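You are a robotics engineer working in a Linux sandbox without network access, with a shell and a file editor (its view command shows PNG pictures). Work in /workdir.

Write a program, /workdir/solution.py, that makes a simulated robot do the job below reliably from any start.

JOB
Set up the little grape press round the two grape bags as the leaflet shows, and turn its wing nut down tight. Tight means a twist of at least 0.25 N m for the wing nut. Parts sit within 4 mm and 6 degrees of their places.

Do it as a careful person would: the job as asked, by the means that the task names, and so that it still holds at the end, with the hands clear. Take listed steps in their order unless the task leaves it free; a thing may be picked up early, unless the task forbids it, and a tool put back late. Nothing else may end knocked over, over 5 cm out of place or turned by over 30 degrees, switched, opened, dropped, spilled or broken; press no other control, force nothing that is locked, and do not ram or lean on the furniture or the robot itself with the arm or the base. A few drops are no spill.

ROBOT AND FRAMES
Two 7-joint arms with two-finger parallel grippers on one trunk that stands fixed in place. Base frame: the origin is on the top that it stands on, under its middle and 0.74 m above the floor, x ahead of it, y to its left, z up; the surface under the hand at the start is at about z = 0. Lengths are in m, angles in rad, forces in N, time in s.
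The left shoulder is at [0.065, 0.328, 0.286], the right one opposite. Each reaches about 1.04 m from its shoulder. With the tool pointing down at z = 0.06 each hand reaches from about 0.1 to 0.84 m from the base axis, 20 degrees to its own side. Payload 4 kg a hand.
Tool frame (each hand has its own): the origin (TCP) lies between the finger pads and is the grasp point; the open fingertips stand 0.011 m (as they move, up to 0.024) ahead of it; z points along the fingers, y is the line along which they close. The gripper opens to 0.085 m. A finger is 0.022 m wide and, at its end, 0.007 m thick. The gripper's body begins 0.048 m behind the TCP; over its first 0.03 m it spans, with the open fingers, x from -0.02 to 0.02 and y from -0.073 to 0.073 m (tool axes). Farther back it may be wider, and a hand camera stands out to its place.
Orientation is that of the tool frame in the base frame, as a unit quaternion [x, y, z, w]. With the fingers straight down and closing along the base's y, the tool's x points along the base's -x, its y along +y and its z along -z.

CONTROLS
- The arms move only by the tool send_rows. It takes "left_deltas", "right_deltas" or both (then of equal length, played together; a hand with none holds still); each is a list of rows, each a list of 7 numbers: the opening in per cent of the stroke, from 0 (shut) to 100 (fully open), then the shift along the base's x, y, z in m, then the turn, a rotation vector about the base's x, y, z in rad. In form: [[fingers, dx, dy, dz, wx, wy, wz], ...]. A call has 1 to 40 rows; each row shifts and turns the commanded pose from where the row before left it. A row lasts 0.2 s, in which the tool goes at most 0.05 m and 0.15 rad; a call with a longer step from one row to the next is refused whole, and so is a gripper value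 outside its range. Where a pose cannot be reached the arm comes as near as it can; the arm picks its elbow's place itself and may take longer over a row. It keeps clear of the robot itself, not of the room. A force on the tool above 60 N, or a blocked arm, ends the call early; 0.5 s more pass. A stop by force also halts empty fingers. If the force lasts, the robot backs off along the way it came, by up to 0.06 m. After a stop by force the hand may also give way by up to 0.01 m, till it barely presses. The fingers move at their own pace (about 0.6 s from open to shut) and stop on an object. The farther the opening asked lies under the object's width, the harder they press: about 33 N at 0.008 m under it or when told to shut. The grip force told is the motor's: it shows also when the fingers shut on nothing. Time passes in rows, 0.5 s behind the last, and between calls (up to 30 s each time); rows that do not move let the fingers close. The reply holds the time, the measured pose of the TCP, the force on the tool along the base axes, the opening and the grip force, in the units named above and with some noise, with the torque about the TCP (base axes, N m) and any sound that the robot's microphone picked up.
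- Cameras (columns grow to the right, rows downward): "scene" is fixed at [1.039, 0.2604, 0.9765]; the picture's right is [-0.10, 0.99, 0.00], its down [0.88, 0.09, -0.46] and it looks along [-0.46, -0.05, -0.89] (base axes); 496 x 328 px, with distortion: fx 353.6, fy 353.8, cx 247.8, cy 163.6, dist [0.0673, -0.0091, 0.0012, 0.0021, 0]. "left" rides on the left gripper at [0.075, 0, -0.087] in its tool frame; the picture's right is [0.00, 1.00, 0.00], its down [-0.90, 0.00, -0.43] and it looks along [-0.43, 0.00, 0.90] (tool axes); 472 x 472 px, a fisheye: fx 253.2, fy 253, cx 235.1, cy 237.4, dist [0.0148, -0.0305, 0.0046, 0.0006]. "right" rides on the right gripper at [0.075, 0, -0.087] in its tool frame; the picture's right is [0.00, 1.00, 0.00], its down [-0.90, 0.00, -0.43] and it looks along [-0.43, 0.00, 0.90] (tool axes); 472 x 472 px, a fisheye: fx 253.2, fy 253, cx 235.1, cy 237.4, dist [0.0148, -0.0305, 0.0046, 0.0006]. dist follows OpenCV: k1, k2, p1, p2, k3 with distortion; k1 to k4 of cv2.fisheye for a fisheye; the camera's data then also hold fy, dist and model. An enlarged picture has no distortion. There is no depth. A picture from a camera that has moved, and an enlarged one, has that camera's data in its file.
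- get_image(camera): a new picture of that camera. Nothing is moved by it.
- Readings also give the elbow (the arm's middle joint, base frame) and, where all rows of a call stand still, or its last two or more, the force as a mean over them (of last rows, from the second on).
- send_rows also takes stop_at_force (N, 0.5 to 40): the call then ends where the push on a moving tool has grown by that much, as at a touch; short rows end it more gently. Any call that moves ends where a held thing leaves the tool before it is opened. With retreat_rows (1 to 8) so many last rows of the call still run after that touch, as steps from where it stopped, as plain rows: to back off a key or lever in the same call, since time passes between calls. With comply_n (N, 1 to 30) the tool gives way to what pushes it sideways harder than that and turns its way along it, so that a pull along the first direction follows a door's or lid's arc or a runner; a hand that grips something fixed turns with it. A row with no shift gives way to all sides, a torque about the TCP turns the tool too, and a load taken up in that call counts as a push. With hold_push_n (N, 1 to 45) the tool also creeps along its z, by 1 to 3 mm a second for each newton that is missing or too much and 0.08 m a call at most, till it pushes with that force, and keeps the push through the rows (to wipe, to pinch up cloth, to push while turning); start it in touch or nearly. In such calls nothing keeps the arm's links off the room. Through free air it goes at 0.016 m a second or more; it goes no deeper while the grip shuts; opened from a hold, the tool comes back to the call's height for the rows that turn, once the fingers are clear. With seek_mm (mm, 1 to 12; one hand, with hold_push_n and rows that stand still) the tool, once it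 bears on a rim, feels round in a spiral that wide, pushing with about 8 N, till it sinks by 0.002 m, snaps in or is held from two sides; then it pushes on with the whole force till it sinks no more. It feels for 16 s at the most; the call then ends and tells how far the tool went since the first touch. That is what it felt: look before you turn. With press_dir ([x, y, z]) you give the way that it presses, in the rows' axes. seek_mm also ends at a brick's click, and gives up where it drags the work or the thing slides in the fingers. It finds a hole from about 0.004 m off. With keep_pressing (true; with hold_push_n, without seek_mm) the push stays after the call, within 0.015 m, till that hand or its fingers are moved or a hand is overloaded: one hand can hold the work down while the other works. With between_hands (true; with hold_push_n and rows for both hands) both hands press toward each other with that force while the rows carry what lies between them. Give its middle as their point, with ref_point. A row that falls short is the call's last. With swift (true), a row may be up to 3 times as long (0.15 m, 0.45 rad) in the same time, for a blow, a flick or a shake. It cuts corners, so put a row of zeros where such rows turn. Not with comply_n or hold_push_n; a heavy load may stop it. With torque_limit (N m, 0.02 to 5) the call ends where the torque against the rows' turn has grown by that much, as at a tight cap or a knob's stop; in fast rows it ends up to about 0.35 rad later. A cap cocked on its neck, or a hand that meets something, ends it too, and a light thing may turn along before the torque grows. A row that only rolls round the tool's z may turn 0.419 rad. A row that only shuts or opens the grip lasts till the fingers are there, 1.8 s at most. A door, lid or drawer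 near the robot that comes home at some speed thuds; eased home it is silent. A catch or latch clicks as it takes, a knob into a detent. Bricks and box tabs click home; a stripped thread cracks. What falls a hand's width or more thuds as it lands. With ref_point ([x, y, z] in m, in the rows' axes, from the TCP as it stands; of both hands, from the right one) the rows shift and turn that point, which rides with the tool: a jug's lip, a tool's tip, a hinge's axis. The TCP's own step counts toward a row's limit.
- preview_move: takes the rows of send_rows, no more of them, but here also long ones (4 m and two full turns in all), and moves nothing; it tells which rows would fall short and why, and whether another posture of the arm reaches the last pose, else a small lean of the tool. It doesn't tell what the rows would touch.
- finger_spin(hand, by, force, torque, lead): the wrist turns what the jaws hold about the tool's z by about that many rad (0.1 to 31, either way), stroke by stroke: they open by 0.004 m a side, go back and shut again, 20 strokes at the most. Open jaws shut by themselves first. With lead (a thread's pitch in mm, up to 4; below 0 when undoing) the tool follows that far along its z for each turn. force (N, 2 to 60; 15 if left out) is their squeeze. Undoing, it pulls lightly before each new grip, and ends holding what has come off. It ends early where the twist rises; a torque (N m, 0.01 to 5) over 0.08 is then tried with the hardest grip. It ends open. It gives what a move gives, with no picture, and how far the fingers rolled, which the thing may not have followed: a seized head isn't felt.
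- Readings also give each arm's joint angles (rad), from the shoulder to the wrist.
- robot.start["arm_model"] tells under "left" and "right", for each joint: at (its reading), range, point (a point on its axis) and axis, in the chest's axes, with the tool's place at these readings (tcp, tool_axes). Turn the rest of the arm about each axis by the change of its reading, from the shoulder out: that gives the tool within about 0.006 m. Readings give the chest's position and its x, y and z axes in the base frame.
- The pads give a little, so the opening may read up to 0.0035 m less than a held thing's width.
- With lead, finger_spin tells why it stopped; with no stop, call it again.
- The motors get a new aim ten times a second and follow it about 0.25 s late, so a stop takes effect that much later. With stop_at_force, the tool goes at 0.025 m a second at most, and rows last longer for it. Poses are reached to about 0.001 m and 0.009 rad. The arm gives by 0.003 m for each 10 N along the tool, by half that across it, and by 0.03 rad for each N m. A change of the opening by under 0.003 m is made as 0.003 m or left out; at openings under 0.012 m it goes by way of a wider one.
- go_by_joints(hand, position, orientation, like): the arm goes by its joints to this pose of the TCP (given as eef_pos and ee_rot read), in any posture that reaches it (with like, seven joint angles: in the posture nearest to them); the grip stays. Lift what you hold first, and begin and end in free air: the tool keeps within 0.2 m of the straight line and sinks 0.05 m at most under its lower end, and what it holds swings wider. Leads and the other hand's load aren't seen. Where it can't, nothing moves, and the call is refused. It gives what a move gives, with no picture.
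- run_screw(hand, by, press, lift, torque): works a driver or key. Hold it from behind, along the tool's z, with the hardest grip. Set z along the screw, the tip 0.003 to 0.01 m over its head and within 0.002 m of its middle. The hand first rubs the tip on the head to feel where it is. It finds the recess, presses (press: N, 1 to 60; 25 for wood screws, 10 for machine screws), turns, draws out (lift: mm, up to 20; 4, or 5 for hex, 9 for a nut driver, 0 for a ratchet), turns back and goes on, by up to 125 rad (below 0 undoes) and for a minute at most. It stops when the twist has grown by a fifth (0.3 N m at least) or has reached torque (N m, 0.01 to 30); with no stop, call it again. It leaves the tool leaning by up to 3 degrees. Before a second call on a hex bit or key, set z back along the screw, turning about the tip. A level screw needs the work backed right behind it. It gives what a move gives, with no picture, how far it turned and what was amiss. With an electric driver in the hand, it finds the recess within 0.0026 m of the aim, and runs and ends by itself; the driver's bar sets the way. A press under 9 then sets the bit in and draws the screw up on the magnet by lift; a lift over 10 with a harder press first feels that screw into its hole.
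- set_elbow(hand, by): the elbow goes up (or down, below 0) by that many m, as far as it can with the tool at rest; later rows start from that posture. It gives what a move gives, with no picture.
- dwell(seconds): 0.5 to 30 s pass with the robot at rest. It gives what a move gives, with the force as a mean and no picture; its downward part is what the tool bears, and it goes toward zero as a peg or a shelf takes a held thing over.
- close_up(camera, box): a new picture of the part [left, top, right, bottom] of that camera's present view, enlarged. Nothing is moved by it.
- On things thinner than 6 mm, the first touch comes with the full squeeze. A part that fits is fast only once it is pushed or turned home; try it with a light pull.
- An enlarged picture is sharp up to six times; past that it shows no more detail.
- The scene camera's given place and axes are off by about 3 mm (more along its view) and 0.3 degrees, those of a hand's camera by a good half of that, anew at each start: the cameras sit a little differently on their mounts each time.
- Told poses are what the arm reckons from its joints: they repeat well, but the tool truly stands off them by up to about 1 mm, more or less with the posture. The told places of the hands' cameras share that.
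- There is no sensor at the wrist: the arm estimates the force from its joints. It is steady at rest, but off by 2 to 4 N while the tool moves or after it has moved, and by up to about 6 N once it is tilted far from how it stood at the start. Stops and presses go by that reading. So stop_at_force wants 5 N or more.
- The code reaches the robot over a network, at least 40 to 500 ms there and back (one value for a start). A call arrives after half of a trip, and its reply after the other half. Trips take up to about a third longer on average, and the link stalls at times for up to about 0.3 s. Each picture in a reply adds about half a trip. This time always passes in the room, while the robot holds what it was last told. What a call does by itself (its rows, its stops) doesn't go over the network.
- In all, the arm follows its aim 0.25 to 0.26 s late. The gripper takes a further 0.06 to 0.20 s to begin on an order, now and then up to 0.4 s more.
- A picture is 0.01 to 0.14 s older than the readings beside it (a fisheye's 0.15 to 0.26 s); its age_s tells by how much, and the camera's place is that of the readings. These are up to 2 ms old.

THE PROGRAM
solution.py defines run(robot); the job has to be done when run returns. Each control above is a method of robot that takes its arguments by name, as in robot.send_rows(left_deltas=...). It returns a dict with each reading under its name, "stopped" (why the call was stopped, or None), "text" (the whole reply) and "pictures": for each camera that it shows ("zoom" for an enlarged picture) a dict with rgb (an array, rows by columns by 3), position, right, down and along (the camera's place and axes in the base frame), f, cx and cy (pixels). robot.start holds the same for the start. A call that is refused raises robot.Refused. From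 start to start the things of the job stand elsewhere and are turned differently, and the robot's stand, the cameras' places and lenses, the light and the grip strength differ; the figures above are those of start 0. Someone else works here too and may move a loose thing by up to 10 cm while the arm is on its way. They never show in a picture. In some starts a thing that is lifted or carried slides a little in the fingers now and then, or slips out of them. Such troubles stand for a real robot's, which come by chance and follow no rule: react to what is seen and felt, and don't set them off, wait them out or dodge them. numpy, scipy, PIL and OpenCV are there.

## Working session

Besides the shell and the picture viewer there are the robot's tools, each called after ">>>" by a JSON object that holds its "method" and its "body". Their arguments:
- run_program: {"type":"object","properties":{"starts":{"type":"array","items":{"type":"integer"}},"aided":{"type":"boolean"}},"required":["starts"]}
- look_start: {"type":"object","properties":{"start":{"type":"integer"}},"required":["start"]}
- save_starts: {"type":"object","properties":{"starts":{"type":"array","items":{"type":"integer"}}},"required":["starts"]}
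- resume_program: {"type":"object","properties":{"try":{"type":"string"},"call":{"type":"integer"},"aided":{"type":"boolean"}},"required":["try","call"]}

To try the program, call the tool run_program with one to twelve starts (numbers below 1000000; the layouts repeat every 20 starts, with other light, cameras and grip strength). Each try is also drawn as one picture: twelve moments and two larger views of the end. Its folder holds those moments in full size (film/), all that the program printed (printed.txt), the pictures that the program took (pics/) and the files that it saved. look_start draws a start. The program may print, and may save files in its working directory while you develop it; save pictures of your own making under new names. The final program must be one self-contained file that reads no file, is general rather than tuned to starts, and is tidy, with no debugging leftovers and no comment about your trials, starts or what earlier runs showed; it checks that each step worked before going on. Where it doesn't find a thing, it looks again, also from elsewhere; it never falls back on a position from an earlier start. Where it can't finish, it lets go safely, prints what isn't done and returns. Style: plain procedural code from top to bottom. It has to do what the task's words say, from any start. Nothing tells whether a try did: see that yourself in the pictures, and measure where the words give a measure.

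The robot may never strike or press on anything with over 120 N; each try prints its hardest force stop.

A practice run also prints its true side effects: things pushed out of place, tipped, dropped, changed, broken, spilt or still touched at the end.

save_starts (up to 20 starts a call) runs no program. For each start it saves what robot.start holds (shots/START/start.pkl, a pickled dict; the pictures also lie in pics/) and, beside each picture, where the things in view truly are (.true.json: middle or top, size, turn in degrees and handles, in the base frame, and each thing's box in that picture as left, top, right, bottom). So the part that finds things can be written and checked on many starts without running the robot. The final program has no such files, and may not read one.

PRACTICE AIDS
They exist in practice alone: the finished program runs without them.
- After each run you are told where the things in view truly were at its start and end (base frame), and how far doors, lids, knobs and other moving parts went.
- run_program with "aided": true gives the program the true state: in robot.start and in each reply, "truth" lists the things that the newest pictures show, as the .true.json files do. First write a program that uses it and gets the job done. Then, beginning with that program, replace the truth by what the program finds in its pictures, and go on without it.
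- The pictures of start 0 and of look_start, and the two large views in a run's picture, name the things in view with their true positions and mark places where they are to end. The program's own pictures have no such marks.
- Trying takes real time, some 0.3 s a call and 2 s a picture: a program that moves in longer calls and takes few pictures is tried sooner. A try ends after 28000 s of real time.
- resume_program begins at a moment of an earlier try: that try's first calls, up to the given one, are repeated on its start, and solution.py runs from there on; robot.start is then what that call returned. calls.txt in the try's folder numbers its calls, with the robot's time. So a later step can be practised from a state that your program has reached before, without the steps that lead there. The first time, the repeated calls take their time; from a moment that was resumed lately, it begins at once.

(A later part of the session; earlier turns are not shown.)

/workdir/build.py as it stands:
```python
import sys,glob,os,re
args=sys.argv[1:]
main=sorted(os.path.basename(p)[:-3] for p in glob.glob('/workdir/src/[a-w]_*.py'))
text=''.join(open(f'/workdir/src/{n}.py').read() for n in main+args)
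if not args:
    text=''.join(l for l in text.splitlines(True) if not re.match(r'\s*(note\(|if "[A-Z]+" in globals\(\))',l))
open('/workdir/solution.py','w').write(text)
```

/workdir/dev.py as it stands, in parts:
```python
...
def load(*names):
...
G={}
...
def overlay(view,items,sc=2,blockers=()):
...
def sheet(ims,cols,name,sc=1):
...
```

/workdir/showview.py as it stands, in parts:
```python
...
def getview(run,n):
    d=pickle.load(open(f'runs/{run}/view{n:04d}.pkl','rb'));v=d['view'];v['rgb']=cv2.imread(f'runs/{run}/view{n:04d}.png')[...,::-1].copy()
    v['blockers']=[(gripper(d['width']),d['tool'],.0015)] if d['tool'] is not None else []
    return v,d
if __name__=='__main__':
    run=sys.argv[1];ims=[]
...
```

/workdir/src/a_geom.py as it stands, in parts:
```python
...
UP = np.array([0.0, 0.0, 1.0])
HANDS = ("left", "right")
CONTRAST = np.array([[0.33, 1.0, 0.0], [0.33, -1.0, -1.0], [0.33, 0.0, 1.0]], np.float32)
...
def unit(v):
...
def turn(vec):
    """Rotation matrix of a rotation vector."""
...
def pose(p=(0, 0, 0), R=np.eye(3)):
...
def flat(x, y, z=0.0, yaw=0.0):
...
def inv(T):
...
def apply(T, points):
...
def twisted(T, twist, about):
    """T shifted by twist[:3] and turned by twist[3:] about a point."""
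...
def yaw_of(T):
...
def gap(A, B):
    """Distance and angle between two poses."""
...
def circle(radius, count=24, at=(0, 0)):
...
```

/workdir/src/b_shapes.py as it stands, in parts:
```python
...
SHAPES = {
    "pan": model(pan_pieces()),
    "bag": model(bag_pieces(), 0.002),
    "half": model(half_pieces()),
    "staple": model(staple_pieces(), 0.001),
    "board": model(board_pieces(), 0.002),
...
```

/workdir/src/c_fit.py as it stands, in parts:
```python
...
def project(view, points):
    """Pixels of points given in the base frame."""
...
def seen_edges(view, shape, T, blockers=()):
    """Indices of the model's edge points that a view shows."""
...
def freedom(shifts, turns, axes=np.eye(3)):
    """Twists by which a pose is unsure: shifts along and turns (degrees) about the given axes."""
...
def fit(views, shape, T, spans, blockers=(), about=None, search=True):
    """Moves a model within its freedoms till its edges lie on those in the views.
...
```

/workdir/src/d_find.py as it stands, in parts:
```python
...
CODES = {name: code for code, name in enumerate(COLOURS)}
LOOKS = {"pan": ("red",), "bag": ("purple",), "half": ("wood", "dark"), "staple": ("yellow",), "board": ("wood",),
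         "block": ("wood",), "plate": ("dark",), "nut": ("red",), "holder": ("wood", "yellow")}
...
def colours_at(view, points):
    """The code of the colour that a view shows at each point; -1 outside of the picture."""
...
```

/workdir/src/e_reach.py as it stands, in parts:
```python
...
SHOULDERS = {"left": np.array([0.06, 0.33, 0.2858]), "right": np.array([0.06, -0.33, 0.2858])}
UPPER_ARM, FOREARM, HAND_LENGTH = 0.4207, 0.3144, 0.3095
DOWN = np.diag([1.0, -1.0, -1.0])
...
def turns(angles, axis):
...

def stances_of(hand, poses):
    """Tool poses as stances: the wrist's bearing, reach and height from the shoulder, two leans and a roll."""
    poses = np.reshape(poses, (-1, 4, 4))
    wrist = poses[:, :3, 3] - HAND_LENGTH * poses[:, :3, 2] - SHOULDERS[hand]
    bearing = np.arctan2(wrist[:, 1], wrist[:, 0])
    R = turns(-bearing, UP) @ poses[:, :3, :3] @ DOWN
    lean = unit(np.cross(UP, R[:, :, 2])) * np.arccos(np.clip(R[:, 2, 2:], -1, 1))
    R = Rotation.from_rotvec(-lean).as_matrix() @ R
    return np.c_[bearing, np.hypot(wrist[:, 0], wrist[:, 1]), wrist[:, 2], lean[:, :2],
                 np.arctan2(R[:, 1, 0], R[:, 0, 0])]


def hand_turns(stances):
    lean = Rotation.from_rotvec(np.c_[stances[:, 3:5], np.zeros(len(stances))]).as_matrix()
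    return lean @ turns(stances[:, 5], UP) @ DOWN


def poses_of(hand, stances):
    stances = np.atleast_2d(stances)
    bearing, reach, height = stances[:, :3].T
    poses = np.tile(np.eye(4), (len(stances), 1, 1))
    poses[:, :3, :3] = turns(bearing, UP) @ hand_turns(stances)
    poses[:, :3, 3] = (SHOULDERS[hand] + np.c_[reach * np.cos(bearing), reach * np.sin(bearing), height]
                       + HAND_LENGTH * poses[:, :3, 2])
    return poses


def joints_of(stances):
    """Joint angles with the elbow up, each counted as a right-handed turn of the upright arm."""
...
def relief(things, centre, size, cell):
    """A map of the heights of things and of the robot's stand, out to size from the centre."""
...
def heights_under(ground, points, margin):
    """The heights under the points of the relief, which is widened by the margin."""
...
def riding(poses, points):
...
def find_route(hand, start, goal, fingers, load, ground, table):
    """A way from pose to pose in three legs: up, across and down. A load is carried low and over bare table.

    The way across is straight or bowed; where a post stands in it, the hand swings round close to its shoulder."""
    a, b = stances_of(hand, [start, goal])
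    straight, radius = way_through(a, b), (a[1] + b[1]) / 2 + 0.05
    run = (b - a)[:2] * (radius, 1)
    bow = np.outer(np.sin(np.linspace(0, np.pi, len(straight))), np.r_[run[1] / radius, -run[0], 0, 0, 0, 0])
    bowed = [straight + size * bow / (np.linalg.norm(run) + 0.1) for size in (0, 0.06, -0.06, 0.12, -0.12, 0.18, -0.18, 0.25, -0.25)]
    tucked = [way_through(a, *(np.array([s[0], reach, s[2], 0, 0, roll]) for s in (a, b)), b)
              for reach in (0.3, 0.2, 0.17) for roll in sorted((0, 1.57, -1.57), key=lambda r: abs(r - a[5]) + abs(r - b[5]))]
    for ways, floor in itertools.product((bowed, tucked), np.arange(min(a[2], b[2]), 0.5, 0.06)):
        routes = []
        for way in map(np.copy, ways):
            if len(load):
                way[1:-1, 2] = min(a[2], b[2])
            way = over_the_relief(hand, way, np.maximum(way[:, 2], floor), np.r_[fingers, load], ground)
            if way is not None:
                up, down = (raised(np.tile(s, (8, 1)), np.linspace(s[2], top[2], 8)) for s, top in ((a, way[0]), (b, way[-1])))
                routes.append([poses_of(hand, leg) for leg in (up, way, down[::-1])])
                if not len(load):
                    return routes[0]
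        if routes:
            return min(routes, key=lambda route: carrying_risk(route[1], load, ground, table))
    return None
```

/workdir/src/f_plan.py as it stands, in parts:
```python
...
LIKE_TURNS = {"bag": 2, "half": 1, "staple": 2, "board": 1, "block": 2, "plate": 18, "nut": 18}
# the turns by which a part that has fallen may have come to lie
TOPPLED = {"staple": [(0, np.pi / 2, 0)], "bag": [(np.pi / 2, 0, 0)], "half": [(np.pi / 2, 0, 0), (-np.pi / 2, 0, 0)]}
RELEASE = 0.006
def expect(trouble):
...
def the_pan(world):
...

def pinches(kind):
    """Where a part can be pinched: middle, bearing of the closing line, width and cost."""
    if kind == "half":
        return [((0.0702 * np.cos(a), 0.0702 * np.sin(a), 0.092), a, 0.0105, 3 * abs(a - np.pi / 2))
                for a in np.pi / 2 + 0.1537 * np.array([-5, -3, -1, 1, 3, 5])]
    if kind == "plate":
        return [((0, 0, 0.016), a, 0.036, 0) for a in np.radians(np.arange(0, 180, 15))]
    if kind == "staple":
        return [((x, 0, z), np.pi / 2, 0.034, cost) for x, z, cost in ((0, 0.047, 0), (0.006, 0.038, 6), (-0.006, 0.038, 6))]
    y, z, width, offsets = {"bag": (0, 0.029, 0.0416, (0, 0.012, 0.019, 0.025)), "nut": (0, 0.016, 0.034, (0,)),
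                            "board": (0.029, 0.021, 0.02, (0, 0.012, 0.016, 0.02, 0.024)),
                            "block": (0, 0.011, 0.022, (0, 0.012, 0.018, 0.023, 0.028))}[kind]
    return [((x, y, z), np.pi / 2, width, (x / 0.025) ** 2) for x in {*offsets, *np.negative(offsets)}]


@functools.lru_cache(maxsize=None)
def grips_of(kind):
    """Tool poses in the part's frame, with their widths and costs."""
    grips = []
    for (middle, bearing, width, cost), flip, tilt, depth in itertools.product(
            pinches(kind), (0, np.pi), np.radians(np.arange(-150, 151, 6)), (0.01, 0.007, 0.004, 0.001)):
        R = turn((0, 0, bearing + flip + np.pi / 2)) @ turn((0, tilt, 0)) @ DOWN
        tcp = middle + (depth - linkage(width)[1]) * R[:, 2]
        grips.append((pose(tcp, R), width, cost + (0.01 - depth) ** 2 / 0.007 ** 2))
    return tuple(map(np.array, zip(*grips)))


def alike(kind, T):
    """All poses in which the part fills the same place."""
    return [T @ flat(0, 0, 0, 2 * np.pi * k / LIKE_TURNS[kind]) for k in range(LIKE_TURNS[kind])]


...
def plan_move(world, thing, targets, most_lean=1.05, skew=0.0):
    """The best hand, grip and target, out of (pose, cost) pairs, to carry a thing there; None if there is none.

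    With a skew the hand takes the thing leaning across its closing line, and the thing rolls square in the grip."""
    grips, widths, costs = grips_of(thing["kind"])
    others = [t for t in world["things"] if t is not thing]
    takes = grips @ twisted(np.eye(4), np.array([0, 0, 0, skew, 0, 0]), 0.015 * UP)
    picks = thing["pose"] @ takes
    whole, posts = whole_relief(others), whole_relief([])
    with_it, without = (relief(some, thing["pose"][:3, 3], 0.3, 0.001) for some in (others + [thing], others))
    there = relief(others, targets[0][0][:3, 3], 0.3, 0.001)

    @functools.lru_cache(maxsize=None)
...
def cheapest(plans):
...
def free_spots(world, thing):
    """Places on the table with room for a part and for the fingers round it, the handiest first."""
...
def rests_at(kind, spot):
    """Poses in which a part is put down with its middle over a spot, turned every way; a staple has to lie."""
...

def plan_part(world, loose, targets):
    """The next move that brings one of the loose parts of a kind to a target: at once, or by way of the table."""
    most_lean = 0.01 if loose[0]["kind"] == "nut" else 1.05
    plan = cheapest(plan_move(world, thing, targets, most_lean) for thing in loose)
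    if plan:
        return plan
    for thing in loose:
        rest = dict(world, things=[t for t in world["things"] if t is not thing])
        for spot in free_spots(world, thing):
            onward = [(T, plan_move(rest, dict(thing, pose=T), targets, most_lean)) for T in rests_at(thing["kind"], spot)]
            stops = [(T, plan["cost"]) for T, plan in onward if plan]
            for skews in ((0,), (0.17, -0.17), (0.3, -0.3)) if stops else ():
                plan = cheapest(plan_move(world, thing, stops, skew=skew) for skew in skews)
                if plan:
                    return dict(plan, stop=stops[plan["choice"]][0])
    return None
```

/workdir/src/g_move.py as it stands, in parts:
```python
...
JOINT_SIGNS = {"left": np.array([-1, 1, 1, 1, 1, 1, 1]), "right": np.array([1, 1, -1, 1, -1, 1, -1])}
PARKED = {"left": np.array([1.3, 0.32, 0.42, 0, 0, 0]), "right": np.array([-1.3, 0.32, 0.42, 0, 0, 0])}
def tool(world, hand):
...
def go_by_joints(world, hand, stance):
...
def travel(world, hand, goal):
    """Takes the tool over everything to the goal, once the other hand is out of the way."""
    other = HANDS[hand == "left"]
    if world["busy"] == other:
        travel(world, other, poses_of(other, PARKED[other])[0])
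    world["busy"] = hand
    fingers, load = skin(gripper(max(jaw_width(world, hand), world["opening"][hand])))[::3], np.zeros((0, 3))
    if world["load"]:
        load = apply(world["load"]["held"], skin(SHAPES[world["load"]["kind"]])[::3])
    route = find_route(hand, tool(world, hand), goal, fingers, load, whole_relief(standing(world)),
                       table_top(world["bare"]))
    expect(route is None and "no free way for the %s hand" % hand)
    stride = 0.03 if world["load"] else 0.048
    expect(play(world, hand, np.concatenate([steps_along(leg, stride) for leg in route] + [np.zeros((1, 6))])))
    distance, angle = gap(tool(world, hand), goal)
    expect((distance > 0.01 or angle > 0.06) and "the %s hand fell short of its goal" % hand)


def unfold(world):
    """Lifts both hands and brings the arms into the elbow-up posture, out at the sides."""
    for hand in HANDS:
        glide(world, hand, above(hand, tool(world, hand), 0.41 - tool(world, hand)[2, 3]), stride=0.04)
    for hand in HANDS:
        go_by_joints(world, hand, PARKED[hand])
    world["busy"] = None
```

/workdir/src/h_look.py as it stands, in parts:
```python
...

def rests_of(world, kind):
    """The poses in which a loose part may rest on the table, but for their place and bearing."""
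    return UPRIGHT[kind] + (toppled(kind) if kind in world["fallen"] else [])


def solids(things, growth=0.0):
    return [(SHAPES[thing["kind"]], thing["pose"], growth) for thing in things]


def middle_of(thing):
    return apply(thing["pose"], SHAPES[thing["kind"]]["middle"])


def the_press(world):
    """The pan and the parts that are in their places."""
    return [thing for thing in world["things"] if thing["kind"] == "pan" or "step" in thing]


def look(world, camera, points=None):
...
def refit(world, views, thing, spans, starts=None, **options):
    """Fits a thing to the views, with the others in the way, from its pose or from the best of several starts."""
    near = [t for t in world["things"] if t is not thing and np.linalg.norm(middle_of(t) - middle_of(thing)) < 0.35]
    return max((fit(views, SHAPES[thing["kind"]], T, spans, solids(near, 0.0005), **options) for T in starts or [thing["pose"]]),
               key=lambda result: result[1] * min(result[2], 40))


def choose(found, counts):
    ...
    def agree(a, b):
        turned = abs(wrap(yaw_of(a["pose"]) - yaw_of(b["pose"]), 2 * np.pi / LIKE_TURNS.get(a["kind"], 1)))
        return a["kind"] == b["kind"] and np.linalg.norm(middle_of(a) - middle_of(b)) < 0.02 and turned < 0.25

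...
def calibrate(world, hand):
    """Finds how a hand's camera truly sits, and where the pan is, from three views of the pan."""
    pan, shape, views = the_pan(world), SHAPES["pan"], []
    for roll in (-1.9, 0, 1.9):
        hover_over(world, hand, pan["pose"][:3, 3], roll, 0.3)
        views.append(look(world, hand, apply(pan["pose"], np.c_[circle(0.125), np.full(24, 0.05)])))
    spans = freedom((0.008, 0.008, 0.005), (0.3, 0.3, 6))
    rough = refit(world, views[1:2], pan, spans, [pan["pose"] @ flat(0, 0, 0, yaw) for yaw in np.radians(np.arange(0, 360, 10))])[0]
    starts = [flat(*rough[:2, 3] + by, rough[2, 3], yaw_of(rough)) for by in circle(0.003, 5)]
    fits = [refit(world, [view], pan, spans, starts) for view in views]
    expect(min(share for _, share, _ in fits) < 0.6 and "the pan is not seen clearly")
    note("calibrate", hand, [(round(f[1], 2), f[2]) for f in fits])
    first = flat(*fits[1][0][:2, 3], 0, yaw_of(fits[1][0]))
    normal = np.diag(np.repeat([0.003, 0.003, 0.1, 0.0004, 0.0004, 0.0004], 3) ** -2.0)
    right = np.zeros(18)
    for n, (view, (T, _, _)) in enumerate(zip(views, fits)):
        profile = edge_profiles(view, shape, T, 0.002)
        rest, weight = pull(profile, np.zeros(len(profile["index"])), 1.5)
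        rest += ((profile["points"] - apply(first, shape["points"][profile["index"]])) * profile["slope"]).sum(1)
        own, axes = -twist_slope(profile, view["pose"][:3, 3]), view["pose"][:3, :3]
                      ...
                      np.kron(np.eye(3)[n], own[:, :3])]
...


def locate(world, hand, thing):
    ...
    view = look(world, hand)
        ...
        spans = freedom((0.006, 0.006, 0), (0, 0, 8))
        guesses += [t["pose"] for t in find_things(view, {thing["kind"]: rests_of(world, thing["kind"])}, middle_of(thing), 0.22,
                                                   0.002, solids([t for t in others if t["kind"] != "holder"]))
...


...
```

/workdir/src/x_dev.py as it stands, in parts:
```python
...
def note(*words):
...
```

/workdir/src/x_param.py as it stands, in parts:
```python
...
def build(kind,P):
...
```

```bash
cd /workdir; cat > t_dbg.py <<'E'
from t_plan import *
from showview import getview
globals().update(G)
np.set_printoptions(precision=3,suppress=True,linewidth=160)
d=pickle.load(open('runs/019_start23/view0093.pkl','rb'));th=d['things']
print([(t['kind'],t['pose'][:2,3].round(3).tolist(),round(np.degrees(yaw_of(t['pose']))),round(t.get('score',0),2)) for t in th])
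for run in sorted(glob.glob('runs/019*')):
    run=run[5:];out=[]
    fs=[int(f[-8:-4]) for f in sorted(glob.glob(f'runs/{run}/view*.pkl'))];n0=int(open(f'runs/{run}/notes.txt').readline().split(']')[0][1:])
    for n in [n for n in fs if n<=n0][-3:]:
        v,d=getview(run,n);pan=the_pan(d);others=[(SHAPES[t['kind']],t['pose'],.0005) for t in d['things'] if t is not pan]
        out.append([(round(float(f[1]),2),f[2]) for f in (fit([v],SHAPES['pan'],pan['pose']@flat(0,0,0,y),freedom((.008,.008,.005),(.3,.3,6)),others) for y in (0,np.pi))])
    print(run,round(np.degrees(yaw_of(pan['pose']))),out)
E
python t_dbg.py
```

```text
[('pan', [0.385, 0.191], -134, 0.9), ('leaflet', [0.35, 0.569], 48, np.float64(4.44)), ('plate', [0.14, -0.204], 0, 0.93), ('bag', [0.238, 0.042], 98, 0.93), ('bag', [0.406, 0.17], -135, 0.92), ('board', [0.336, -0.125], 127, 0.91), ('block', [0.622, 0.466], 51, 0.89), ('block', [0.357, -0.048], 165, 0.86), ('block', [0.829, 0.415], 142, 0.9), ('staple', [0.521, -0.016], 133, 0.85), ('board', [0.728, 0.363], 116, 0.88), ('holder', [0.552, 0.015], 45, 0.83), ('staple', [0.581, 0.044], 129, 0.83), ('block', [0.217, -0.3], 77, 0.83), ('half', [0.517, 0.41], 138, 0.83), ('half', [0.103, 0.142], -128, 0.81), ('nut', [0.69, 0.595], 122, 0.8)]
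019_start23 -132 [[(0.87, 743), (0.88, 725)], [(0.84, 775), (0.8, 781)], [(0.85, 762), (0.85, 786)]]
019_start24 42 [[(0.94, 734), (0.81, 751)], [(0.94, 762), (0.85, 763)], [(0.94, 783), (0.87, 762)]]
019_start25 -132 [[(0.92, 771), (0.87, 738)], [(0.92, 759), (0.84, 759)], [(0.94, 757), (0.88, 777)]]
019_start27 96 [[(0.93, 764), (0.84, 783)], [(0.91, 778), (0.84, 780)], [(0.96, 734), (0.88, 712)]]
019_start29 48 [[(0.96, 736), (0.79, 776)], [(0.85, 764), (0.81, 764)], [(0.95, 787), (0.88, 768)]]
019_start30 48 [[(0.94, 752), (0.85, 776)], [(0.95, 770), (0.85, 770)], [(0.94, 786), (0.87, 762)]]
019_start32 90 [[(0.91, 796), (0.85, 796)], [(0.95, 685), (0.85, 685)], [(0.94, 801), (0.87, 777)]]
019_start33 90 [[(0.95, 803), (0.86, 802)], [(0.96, 677), (0.85, 677)], [(0.86, 797), (0.88, 777)]]
```

```bash
cd /workdir; cp -r src bak/src_b; python - <<'E'
p='src/e_reach.py';s=open(p).read()
old=s[s.index("def stances_of"):s.index("def poses_of")]
s=s.replace(old,'''def stances_of(hand, poses):
    """Tool poses as stances: the wrist's bearing, reach and height from the shoulder, two leans and a roll.

    The leans turn with the roll, so a load stays upright on the way from one stance to another."""
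    poses = np.reshape(poses, (-1, 4, 4))
    wrist = poses[:, :3, 3] - HAND_LENGTH * poses[:, :3, 2] - SHOULDERS[hand]
    bearing = np.arctan2(wrist[:, 1], wrist[:, 0])
    R = turns(-bearing, UP) @ poses[:, :3, :3] @ DOWN
    lean = unit(np.cross(R[:, 2], UP)) * np.arccos(np.clip(R[:, 2, 2:], -1, 1))
    R = R @ Rotation.from_rotvec(-lean).as_matrix()
    return np.c_[bearing, np.hypot(wrist[:, 0], wrist[:, 1]), wrist[:, 2], lean[:, :2],
                 np.arctan2(R[:, 1, 0], R[:, 0, 0])]


def hand_turns(stances):
    lean = Rotation.from_rotvec(np.c_[stances[:, 3:5], np.zeros(len(stances))]).as_matrix()
    return turns(stances[:, 5], UP) @ lean @ DOWN


''')
s=s.replace("for reach in (0.3, 0.2, 0.17)","for reach in (0.45, 0.3, 0.2, 0.17)")
open(p,'w').write(s)

p='src/f_plan.py';s=open(p).read()
old=s[s.index("def pinches"):s.index('    if kind == "plate":')]
s=s.replace(old,'''def pinches(kind, upright):
    """Where a part can be pinched: middle, bearing of the closing line, width and cost."""
    if kind == "half":
        slats = np.pi / 2 + 0.1537 * np.arange(-9, 10, 2)
        rim = [((0.0702 * np.cos(a), 0.0702 * np.sin(a), 0.092), a, 0.0105, 3 * abs(a - np.pi / 2)) for a in slats]
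        ends = [((0.0691 * np.cos(a), 0.0691 * np.sin(a), z), a, 0.0082, 2) for a in slats[[0, -1]] for z in (0.038, 0.046)]
        return rim[2:-2] if upright else rim + ends
''')
s=s.replace("def grips_of(kind):","def grips_of(kind, upright):").replace("            pinches(kind), (0","            pinches(kind, upright), (0")
s=s.replace('grips_of(thing["kind"])','grips_of(thing["kind"], is_upright(thing))')
s=s.replace('''def alike(kind, T):''','''def is_upright(thing):
    return bool(thing["pose"][2, 2] > 0.7)


def alike(kind, T):''')
s=s[:s.index("def plan_part")]+'''def plan_stop(world, thing, stops):
    """The best move of a thing to one of the stops on the table, which are (pose, cost) pairs."""
    for skews in ((0,), (0.17, -0.17), (0.3, -0.3)) if stops else ():
        plan = cheapest(plan_move(world, thing, stops, skew=skew) for skew in skews)
        if plan:
            return dict(plan, stop=stops[plan["choice"]][0])
    return None


def plan_part(world, loose, targets):
    """The next move that brings one of the loose parts of a kind to a target.

    It goes there at once, or by way of the table, or a neighbour that is in the fingers' way goes first."""
    kind = loose[0]["kind"]
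    most_lean = 0.01 if kind == "nut" else 1.05
    plan = cheapest(plan_move(world, thing, targets, most_lean) for thing in loose if is_upright(thing) or kind == "staple")
    for thing in loose:
        rest = dict(world, things=[t for t in world["things"] if t is not thing])
        for spot in () if plan else free_spots(world, thing):
            onward = [(T, plan_move(rest, dict(thing, pose=T), targets, most_lean)) for T in rests_at(kind, spot)]
            plan = plan_stop(world, thing, [(T, move["cost"]) for T, move in onward if move])
            if plan:
                break
    near = [t for t in world["things"] if t["kind"] in LIKE_TURNS and t["kind"] != "staple" and "step" not in t
            and 0 < distance(t, loose[0]) < 0.07 + SHAPES[kind]["radius"] + SHAPES[t["kind"]]["radius"] / 2]
    for thing in sorted(near, key=lambda t: distance(t, loose[0])):
        spots = [] if plan else [spot for spot in free_spots(world, thing) if np.linalg.norm(spot - middle_of(loose[0])) > 0.2]
        plan = plan or plan_stop(world, thing, [(T, 0) for spot in spots[:1] for T in rests_at(thing["kind"], spot)])
    return plan
'''
s=s.replace('''def pinches(kind, upright):''','''def middle_of(thing):
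    return apply(thing["pose"], SHAPES[thing["kind"]]["middle"])


def distance(thing, other):
    return np.linalg.norm(middle_of(thing) - middle_of(other))


def pinches(kind, upright):''')
s=s.replace('''TOPPLED = {"staple": [(0, np.pi / 2, 0)], "bag": [(np.pi / 2, 0, 0)], "half": [(np.pi / 2, 0, 0), (-np.pi / 2, 0, 0)]}''',
'''TOPPLED = {"staple": [(0, np.pi / 2, 0)], "bag": [(np.pi / 2, 0, 0)], "half": [(np.pi / 2, 0, 0), (-np.pi / 2, 0, 0)]}''')
open(p,'w').write(s)

p='src/g_move.py';s=open(p).read()
s=s.replace('''    distance, angle = gap(tool(world, hand), goal)
    expect((distance > 0.01 or''','''    note("joints", hand, np.array(world["reading"][hand + "_joint angles"]) * JOINT_SIGNS[hand] - joints_of(stances_of(hand, goal))[0])
    short, angle = gap(tool(world, hand), goal)
    expect((short > 0.01 or''')
s=s.replace('''def unfold(world):''','''def park(world, hand):
    travel(world, hand, poses_of(hand, PARKED[hand])[0])


def mend_postures(world):
    """Brings an elbow that has wandered sideways back up."""
    for hand in HANDS:
        if abs(world["reading"][hand + "_joint angles"][2]) > 0.6:
            park(world, hand)
            go_by_joints(world, hand, PARKED[hand])


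def unfold(world):''').replace("        travel(world, other, poses_of(other, PARKED[other])[0])\n","        park(world, other)\n")
open(p,'w').write(s)

p='src/h_look.py';s=open(p).read()
s=s.replace(s[s.index("def middle_of"):s.index("def the_press")],'')
s=s.replace(s[s.index("def rests_of"):s.index("def solids")],'')
s=s.replace('rests_of(world, thing["kind"])','UPRIGHT[thing["kind"]]')
s=s.replace("np.linalg.norm(middle_of(t) - middle_of(thing)) < 0.35","distance(t, thing) < 0.35").replace("np.linalg.norm(middle_of(a) - middle_of(b))","distance(a, b)")
old=s[s.index("    rough = refit("):s.index("    expect(min(share")]
s=s.replace(old,'''    for yaws in ((0,), np.radians(np.arange(0, 360, 10))):
        rough = refit(world, views[1:2], pan, spans, [pan["pose"] @ flat(0, 0, 0, yaw) for yaw in yaws])[0]
        starts = [flat(*rough[:2, 3] + by, rough[2, 3], yaw_of(rough)) for by in circle(0.003, 5)]
        fits = [refit(world, [view], pan, spans, starts) for view in views]
        if np.mean([share for _, share, _ in fits]) > 0.8:
            break
''')
open(p,'w').write(s)
open('src/hh_search.py','w').write('''

# ---------------------------------------------------------------- searching for a part that has fallen

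SEARCH_RADIUS = 0.13
# how many turns about its length leave a part as it was
LIKE_ROLLS = {"block": 4, "bag": 2}


def clues(view, kind, known, blur):
    """Maps of a view: where it shows a kind's colours, and edges of eight directions that no known thing explains."""
    rows, cols = view["rgb"].shape[:2]
    rays = np.dstack([(np.moveaxis(np.mgrid[:rows, :cols][::-1], 0, 2) - (view["cx"], view["cy"])) / view["f"], np.ones((rows, cols))])
    own = np.isin(colours_at(view, apply(view["pose"], rays)), [CODES[name] for name in LOOKS[kind] + ("pale",) * (kind == "staple")])
    image = cv2.GaussianBlur(view["rgb"].astype(np.float32), (0, 0), 1.0)
    down, right = (2 * change @ CONTRAST / (image.mean(2, keepdims=True) + 25) for change in np.gradient(image, axis=(0, 1)))
    unexplained = np.ones((rows, cols), np.uint8)
    for shape, T, _ in known:
        index = seen_edges(view, shape, T, [other for other in known if other[1] is not T])
        points, runs = apply(T, shape["points"][index]), 0.0016 * shape["runs"][index] @ T[:3, :3].T
        if len(index):
            cv2.polylines(unexplained, np.int32(np.rint(np.stack([project(view, points + s * runs) for s in (-1, 1)], 1))), False, 0, 4)
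    pixels = blur * view["f"] / view["pose"][2, 3]
    disc = cv2.getStructuringElement(cv2.MORPH_ELLIPSE, (2 * int(0.6 * pixels) + 1,) * 2)
    bearings = np.arange(8) * np.pi / 8
    strength = np.array([np.linalg.norm(np.cos(a) * down - np.sin(a) * right, axis=2) for a in bearings])
    strength = np.maximum(strength - np.roll(strength, 4, 0) * 2, 0) * unexplained
    edges = [cv2.GaussianBlur(cv2.dilate(np.float32(s ** 2 / (s ** 2 + 0.07 ** 2)), disc), (0, 0), 0.6 * pixels) for s in strength]
    return {"view": view, "colour": cv2.GaussianBlur(np.float32(own), (0, 0), 0.5 * pixels), "edges": np.array(edges)}


def pixels_in(view, poses, points):
    """The columns and rows at which an enlarged view shows the points of a model in each of the poses."""
    seen = riding(np.float32(inv(view["pose"]) @ poses), np.float32(points))
    return seen[..., :2] * (view["f"] / np.maximum(seen[..., 2:], 0.01)) + np.float32([view["cx"], view["cy"]])


def looked_up(maps, pixels, *layer):
    cols, rows = np.moveaxis(np.clip(np.rint(pixels), 0, np.array(maps.shape[:-3:-1]) - 1).astype(int), -1, 0)
    return maps[(*layer, rows, cols)]


def colour_match(shape, poses, all_clues):
    points = np.array([0.7 * corner + 0.3 * piece["middle"] for piece in shape["pieces"] if piece["solid"] for corner in piece["corners"]])
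    points = points[np.linspace(0, len(points) - 1, min(20, len(points))).astype(int)]
    return np.mean([looked_up(c["colour"], pixels_in(c["view"], poses, points)).mean(1) for c in all_clues], 0)


def edge_match(shape, poses, all_clues):
    """For each pose, how well the model's outline and creases lie on unexplained edges."""
    some = np.linspace(0, len(shape["points"]) - 1, 240).astype(int)
    points, faces, total = shape["points"][some], shape["faces"][some], 0
    for c in all_clues:
        eyes = np.einsum("pji,pj->pi", poses[:, :3, :3], c["view"]["pose"][:3, 3] - poses[:, :3, 3])
        front, back = (eyes @ faces[:, k].T > (faces[:, k] * points).sum(1) for k in (0, 1))
        shown = (front != back) | (shape["crease"][some] & front)
        pixels = pixels_in(c["view"], poses, points)
        run = pixels_in(c["view"], poses, points + 0.002 * shape["runs"][some]) - pixels
        weight = shown * np.hypot(run[..., 0], run[..., 1])
        layer = np.rint(np.arctan2(run[..., 1], run[..., 0]) * 8 / np.pi).astype(int) % 8
        total += (looked_up(c["edges"], pixels, layer) * weight).sum(1) / (weight.sum(1) + 1e-6)
    return total / len(all_clues)


def landings(shape, R, spots, ground):
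    """The poses in which a model, turned so, comes down on the relief with its middle over each spot."""
    points = (np.r_[shape["corners"][::len(shape["corners"]) // 80 + 1],
                    shape["points"][::len(shape["points"]) // 120 + 1]] - shape["middle"]) @ R.T
    heights = (heights_under(ground, spots[:, None] + points[:, :2], 0) - points[:, 2]).max(1)
    poses = np.tile(pose(R=R), (len(spots), 1, 1))
    poses[:, :3, 3] = np.c_[spots, heights] - R @ shape["middle"]
    return poses


def leaders(shape, poses, scores, count):
    """The best poses that are not alike."""
    marks = riding(poses, shape["middle"] + shape["radius"] * np.r_[np.eye(3), -np.eye(3)]).reshape(len(poses), -1)
    order, chosen = np.argsort(-scores)[:4000], []
    while len(order) and len(chosen) < count:
        chosen.append(order[0])
        order = order[np.abs(marks[order] - marks[order[0]]).max(1) > 0.25 * shape["radius"]]
    return poses[chosen]


def attitudes(kind, all_of_them):
    """Turns in which a part may lie: those in which it rests on level ground, or all."""
    tips = [np.zeros(3), *TOPPLED.get(kind, ())]
    if all_of_them:
        tips = [tilt * np.array([np.cos(a), np.sin(a), 0]) for tilt in np.arange(0.28, np.pi / min(2, LIKE_ROLLS.get(kind, 1)), 0.28)
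                for a in np.arange(0, 2 * np.pi / LIKE_TURNS[kind], 0.28 / np.sin(tilt))]
    return [turn(yaw * UP) @ turn(tip) for tip in tips for yaw in np.linspace(0, 2 * np.pi, 24 if all_of_them else 48, endpoint=False)]


def righted(kind, T):
    """Of the poses in which a part looks the same, the most upright."""
    middle, count = SHAPES[kind]["middle"], LIKE_ROLLS.get(kind, 1)
    return max((T @ twisted(np.eye(4), np.array([0, 0, 0, 2 * np.pi * k / count, 0, 0]), middle) for k in range(count)),
               key=lambda option: option[2, 2])


def search_views(views, kind, centre, others):
    """The pose of a part that lies anyhow on the table or on other things near the centre, and how sure it is."""
    shape, known, random = SHAPES[kind], solids(others, 0.0005), np.random.default_rng(0)
    ground, size = relief(others, centre, 0.3, 0.0015), shape["radius"]
    coarse, fine = ([clues(view, kind, known, blur) for view in views] for blur in (0.002 + 0.04 * size, 0.0017))
    step = 0.003 + 0.05 * size
    spots = np.mgrid[-SEARCH_RADIUS:SEARCH_RADIUS:step, -SEARCH_RADIUS:SEARCH_RADIUS:step].reshape(2, -1).T
    spots, best = centre[:2] + spots[np.hypot(*spots.T) < SEARCH_RADIUS], (0.0, np.eye(4))

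    def rated(poses, all_clues):
        return edge_match(shape, poses, all_clues) + 0.6 * colour_match(shape, poses, all_clues)

    for all_of_them in (False, True):
        poses = []
        for R in attitudes(kind, all_of_them):
            options = landings(shape, R, spots, ground)
            colour = colour_match(shape, options, coarse)
            options = options[colour >= max(0.8 * colour.max(), np.sort(colour)[-300])]
            poses += list(options[np.argsort(-rated(options, coarse))[:2]])
        poses = leaders(shape, np.array(poses), rated(np.array(poses), coarse), 40)
        for spread, all_clues, count in ((1, coarse, 40), (0.7, coarse, 30), (0.5, fine, 20), (0.35, fine, 12), (0.25, fine, 8)):
            for k, T in enumerate(poses):
                twists = spread * random.normal(size=(150, 6)) * np.repeat([0.6 * step, 0.11], 3) * np.linspace(0, 1, 150)[:, None] ** 0.3
                options = np.array([twisted(T, twist, apply(T, shape["middle"])) for twist in twists])
                poses[k] = options[rated(options, all_clues).argmax()]
            poses = leaders(shape, poses, rated(poses, all_clues), count)
        for T in poses:
            T, share, count = fit(views, shape, T, freedom((0.003, 0.003, 0.004), (5, 5, 5)), known)
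            sure = min(1, count / 100) * (0.6 * share + 0.25 * rated(T[None], fine)[0])
            note("guess", round(share, 2), count, round(sure, 2), edge_match(shape, T[None], fine), colour_match(shape, T[None], fine), apply(T, shape["middle"]), round(np.degrees(np.arccos(righted(kind, T)[2, 2]))))
            best = max(best, (sure, righted(kind, T)), key=lambda result: result[0])
        if best[0] > 0.8:
            break
    return best[1], best[0]
''')
E
ls src; cat > t_search.py <<'E'
from showview import *
load('d_find','e_reach','f_plan','g_move','h_look','hh_search');G['note']=lambda *a:V and print('  ',*a); globals().update(G)
np.set_printoptions(precision=3,suppress=True,linewidth=160)
V='-v' in sys.argv
def cases(run):
    import re
    L=open(f'runs/{run}/notes.txt').read().split('\n')
    for i,l in enumerate(L):
        if ' LOST ' in l:
            a=int(l[1:l.index(']')]);t=[x for x in L[i:] if ' truth ' in x][0];b=int(t[1:t.index(']')])
            yield l.split()[2],[n for n in range(a,b+1) if glob.glob(f'runs/{run}/view{n:04d}.pkl')],t
if __name__=='__main__':
  ims=[]
  for run in [a for a in sys.argv[1:] if a!='-v']:
    for kind,ns,t in cases(run):
        vs=[getview(run,n) for n in ns];vs=[x for x in vs if x[0].get('model')!='fisheye'];d=vs[0][1];views=[x[0] for x in vs]
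        th=[t for t in d['things'] if t.get('lost')][0];t0=time.time()
        T,sure=search_views(views,kind,middle_of(th),[t for t in d['things'] if t is not th])
        print(run,kind,'%.2f'%sure,apply(T,SHAPES[kind]['middle']),'tilt %.0f'%np.degrees(np.arccos(T[2,2])),'%.0fs'%(time.time()-t0),t[:110],flush=True)
        ims.append(overlay(views[0],[(SHAPES[kind],T)],1))
  sheet(ims,4,'a.png',.8)
E
python - <<'E'
s=open('/workdir/build.py').read().replace("src/[a-w]_*.py","src/[a-w]*_*.py");open('/workdir/build.py','w').write(s)
E
python t_search.py 019_start23 019_start29 019_start30 019_start33
```

```text
a_geom.py
b_shapes.py
c_fit.py
d_find.py
e_reach.py
f_plan.py
g_move.py
h_look.py
hh_search.py
i_work.py
j_job.py
x_basic.py
x_dev.py
x_explore.py
x_nut.py
x_param.py
x_pocket.py
x_probe.py
x_run.py
x_survey.pyTraceback (most recent call last):
  File "/workdir/t_search.py", line 17, in <module>
    th=[t for t in d['things'] if t.get('lost')][0];t0=time.time()
       ~~~~~~~~~~~~~~~~~~~~~~~~~~~~~~~~~~~~~~~~~^^^
IndexError: list index out of range
```

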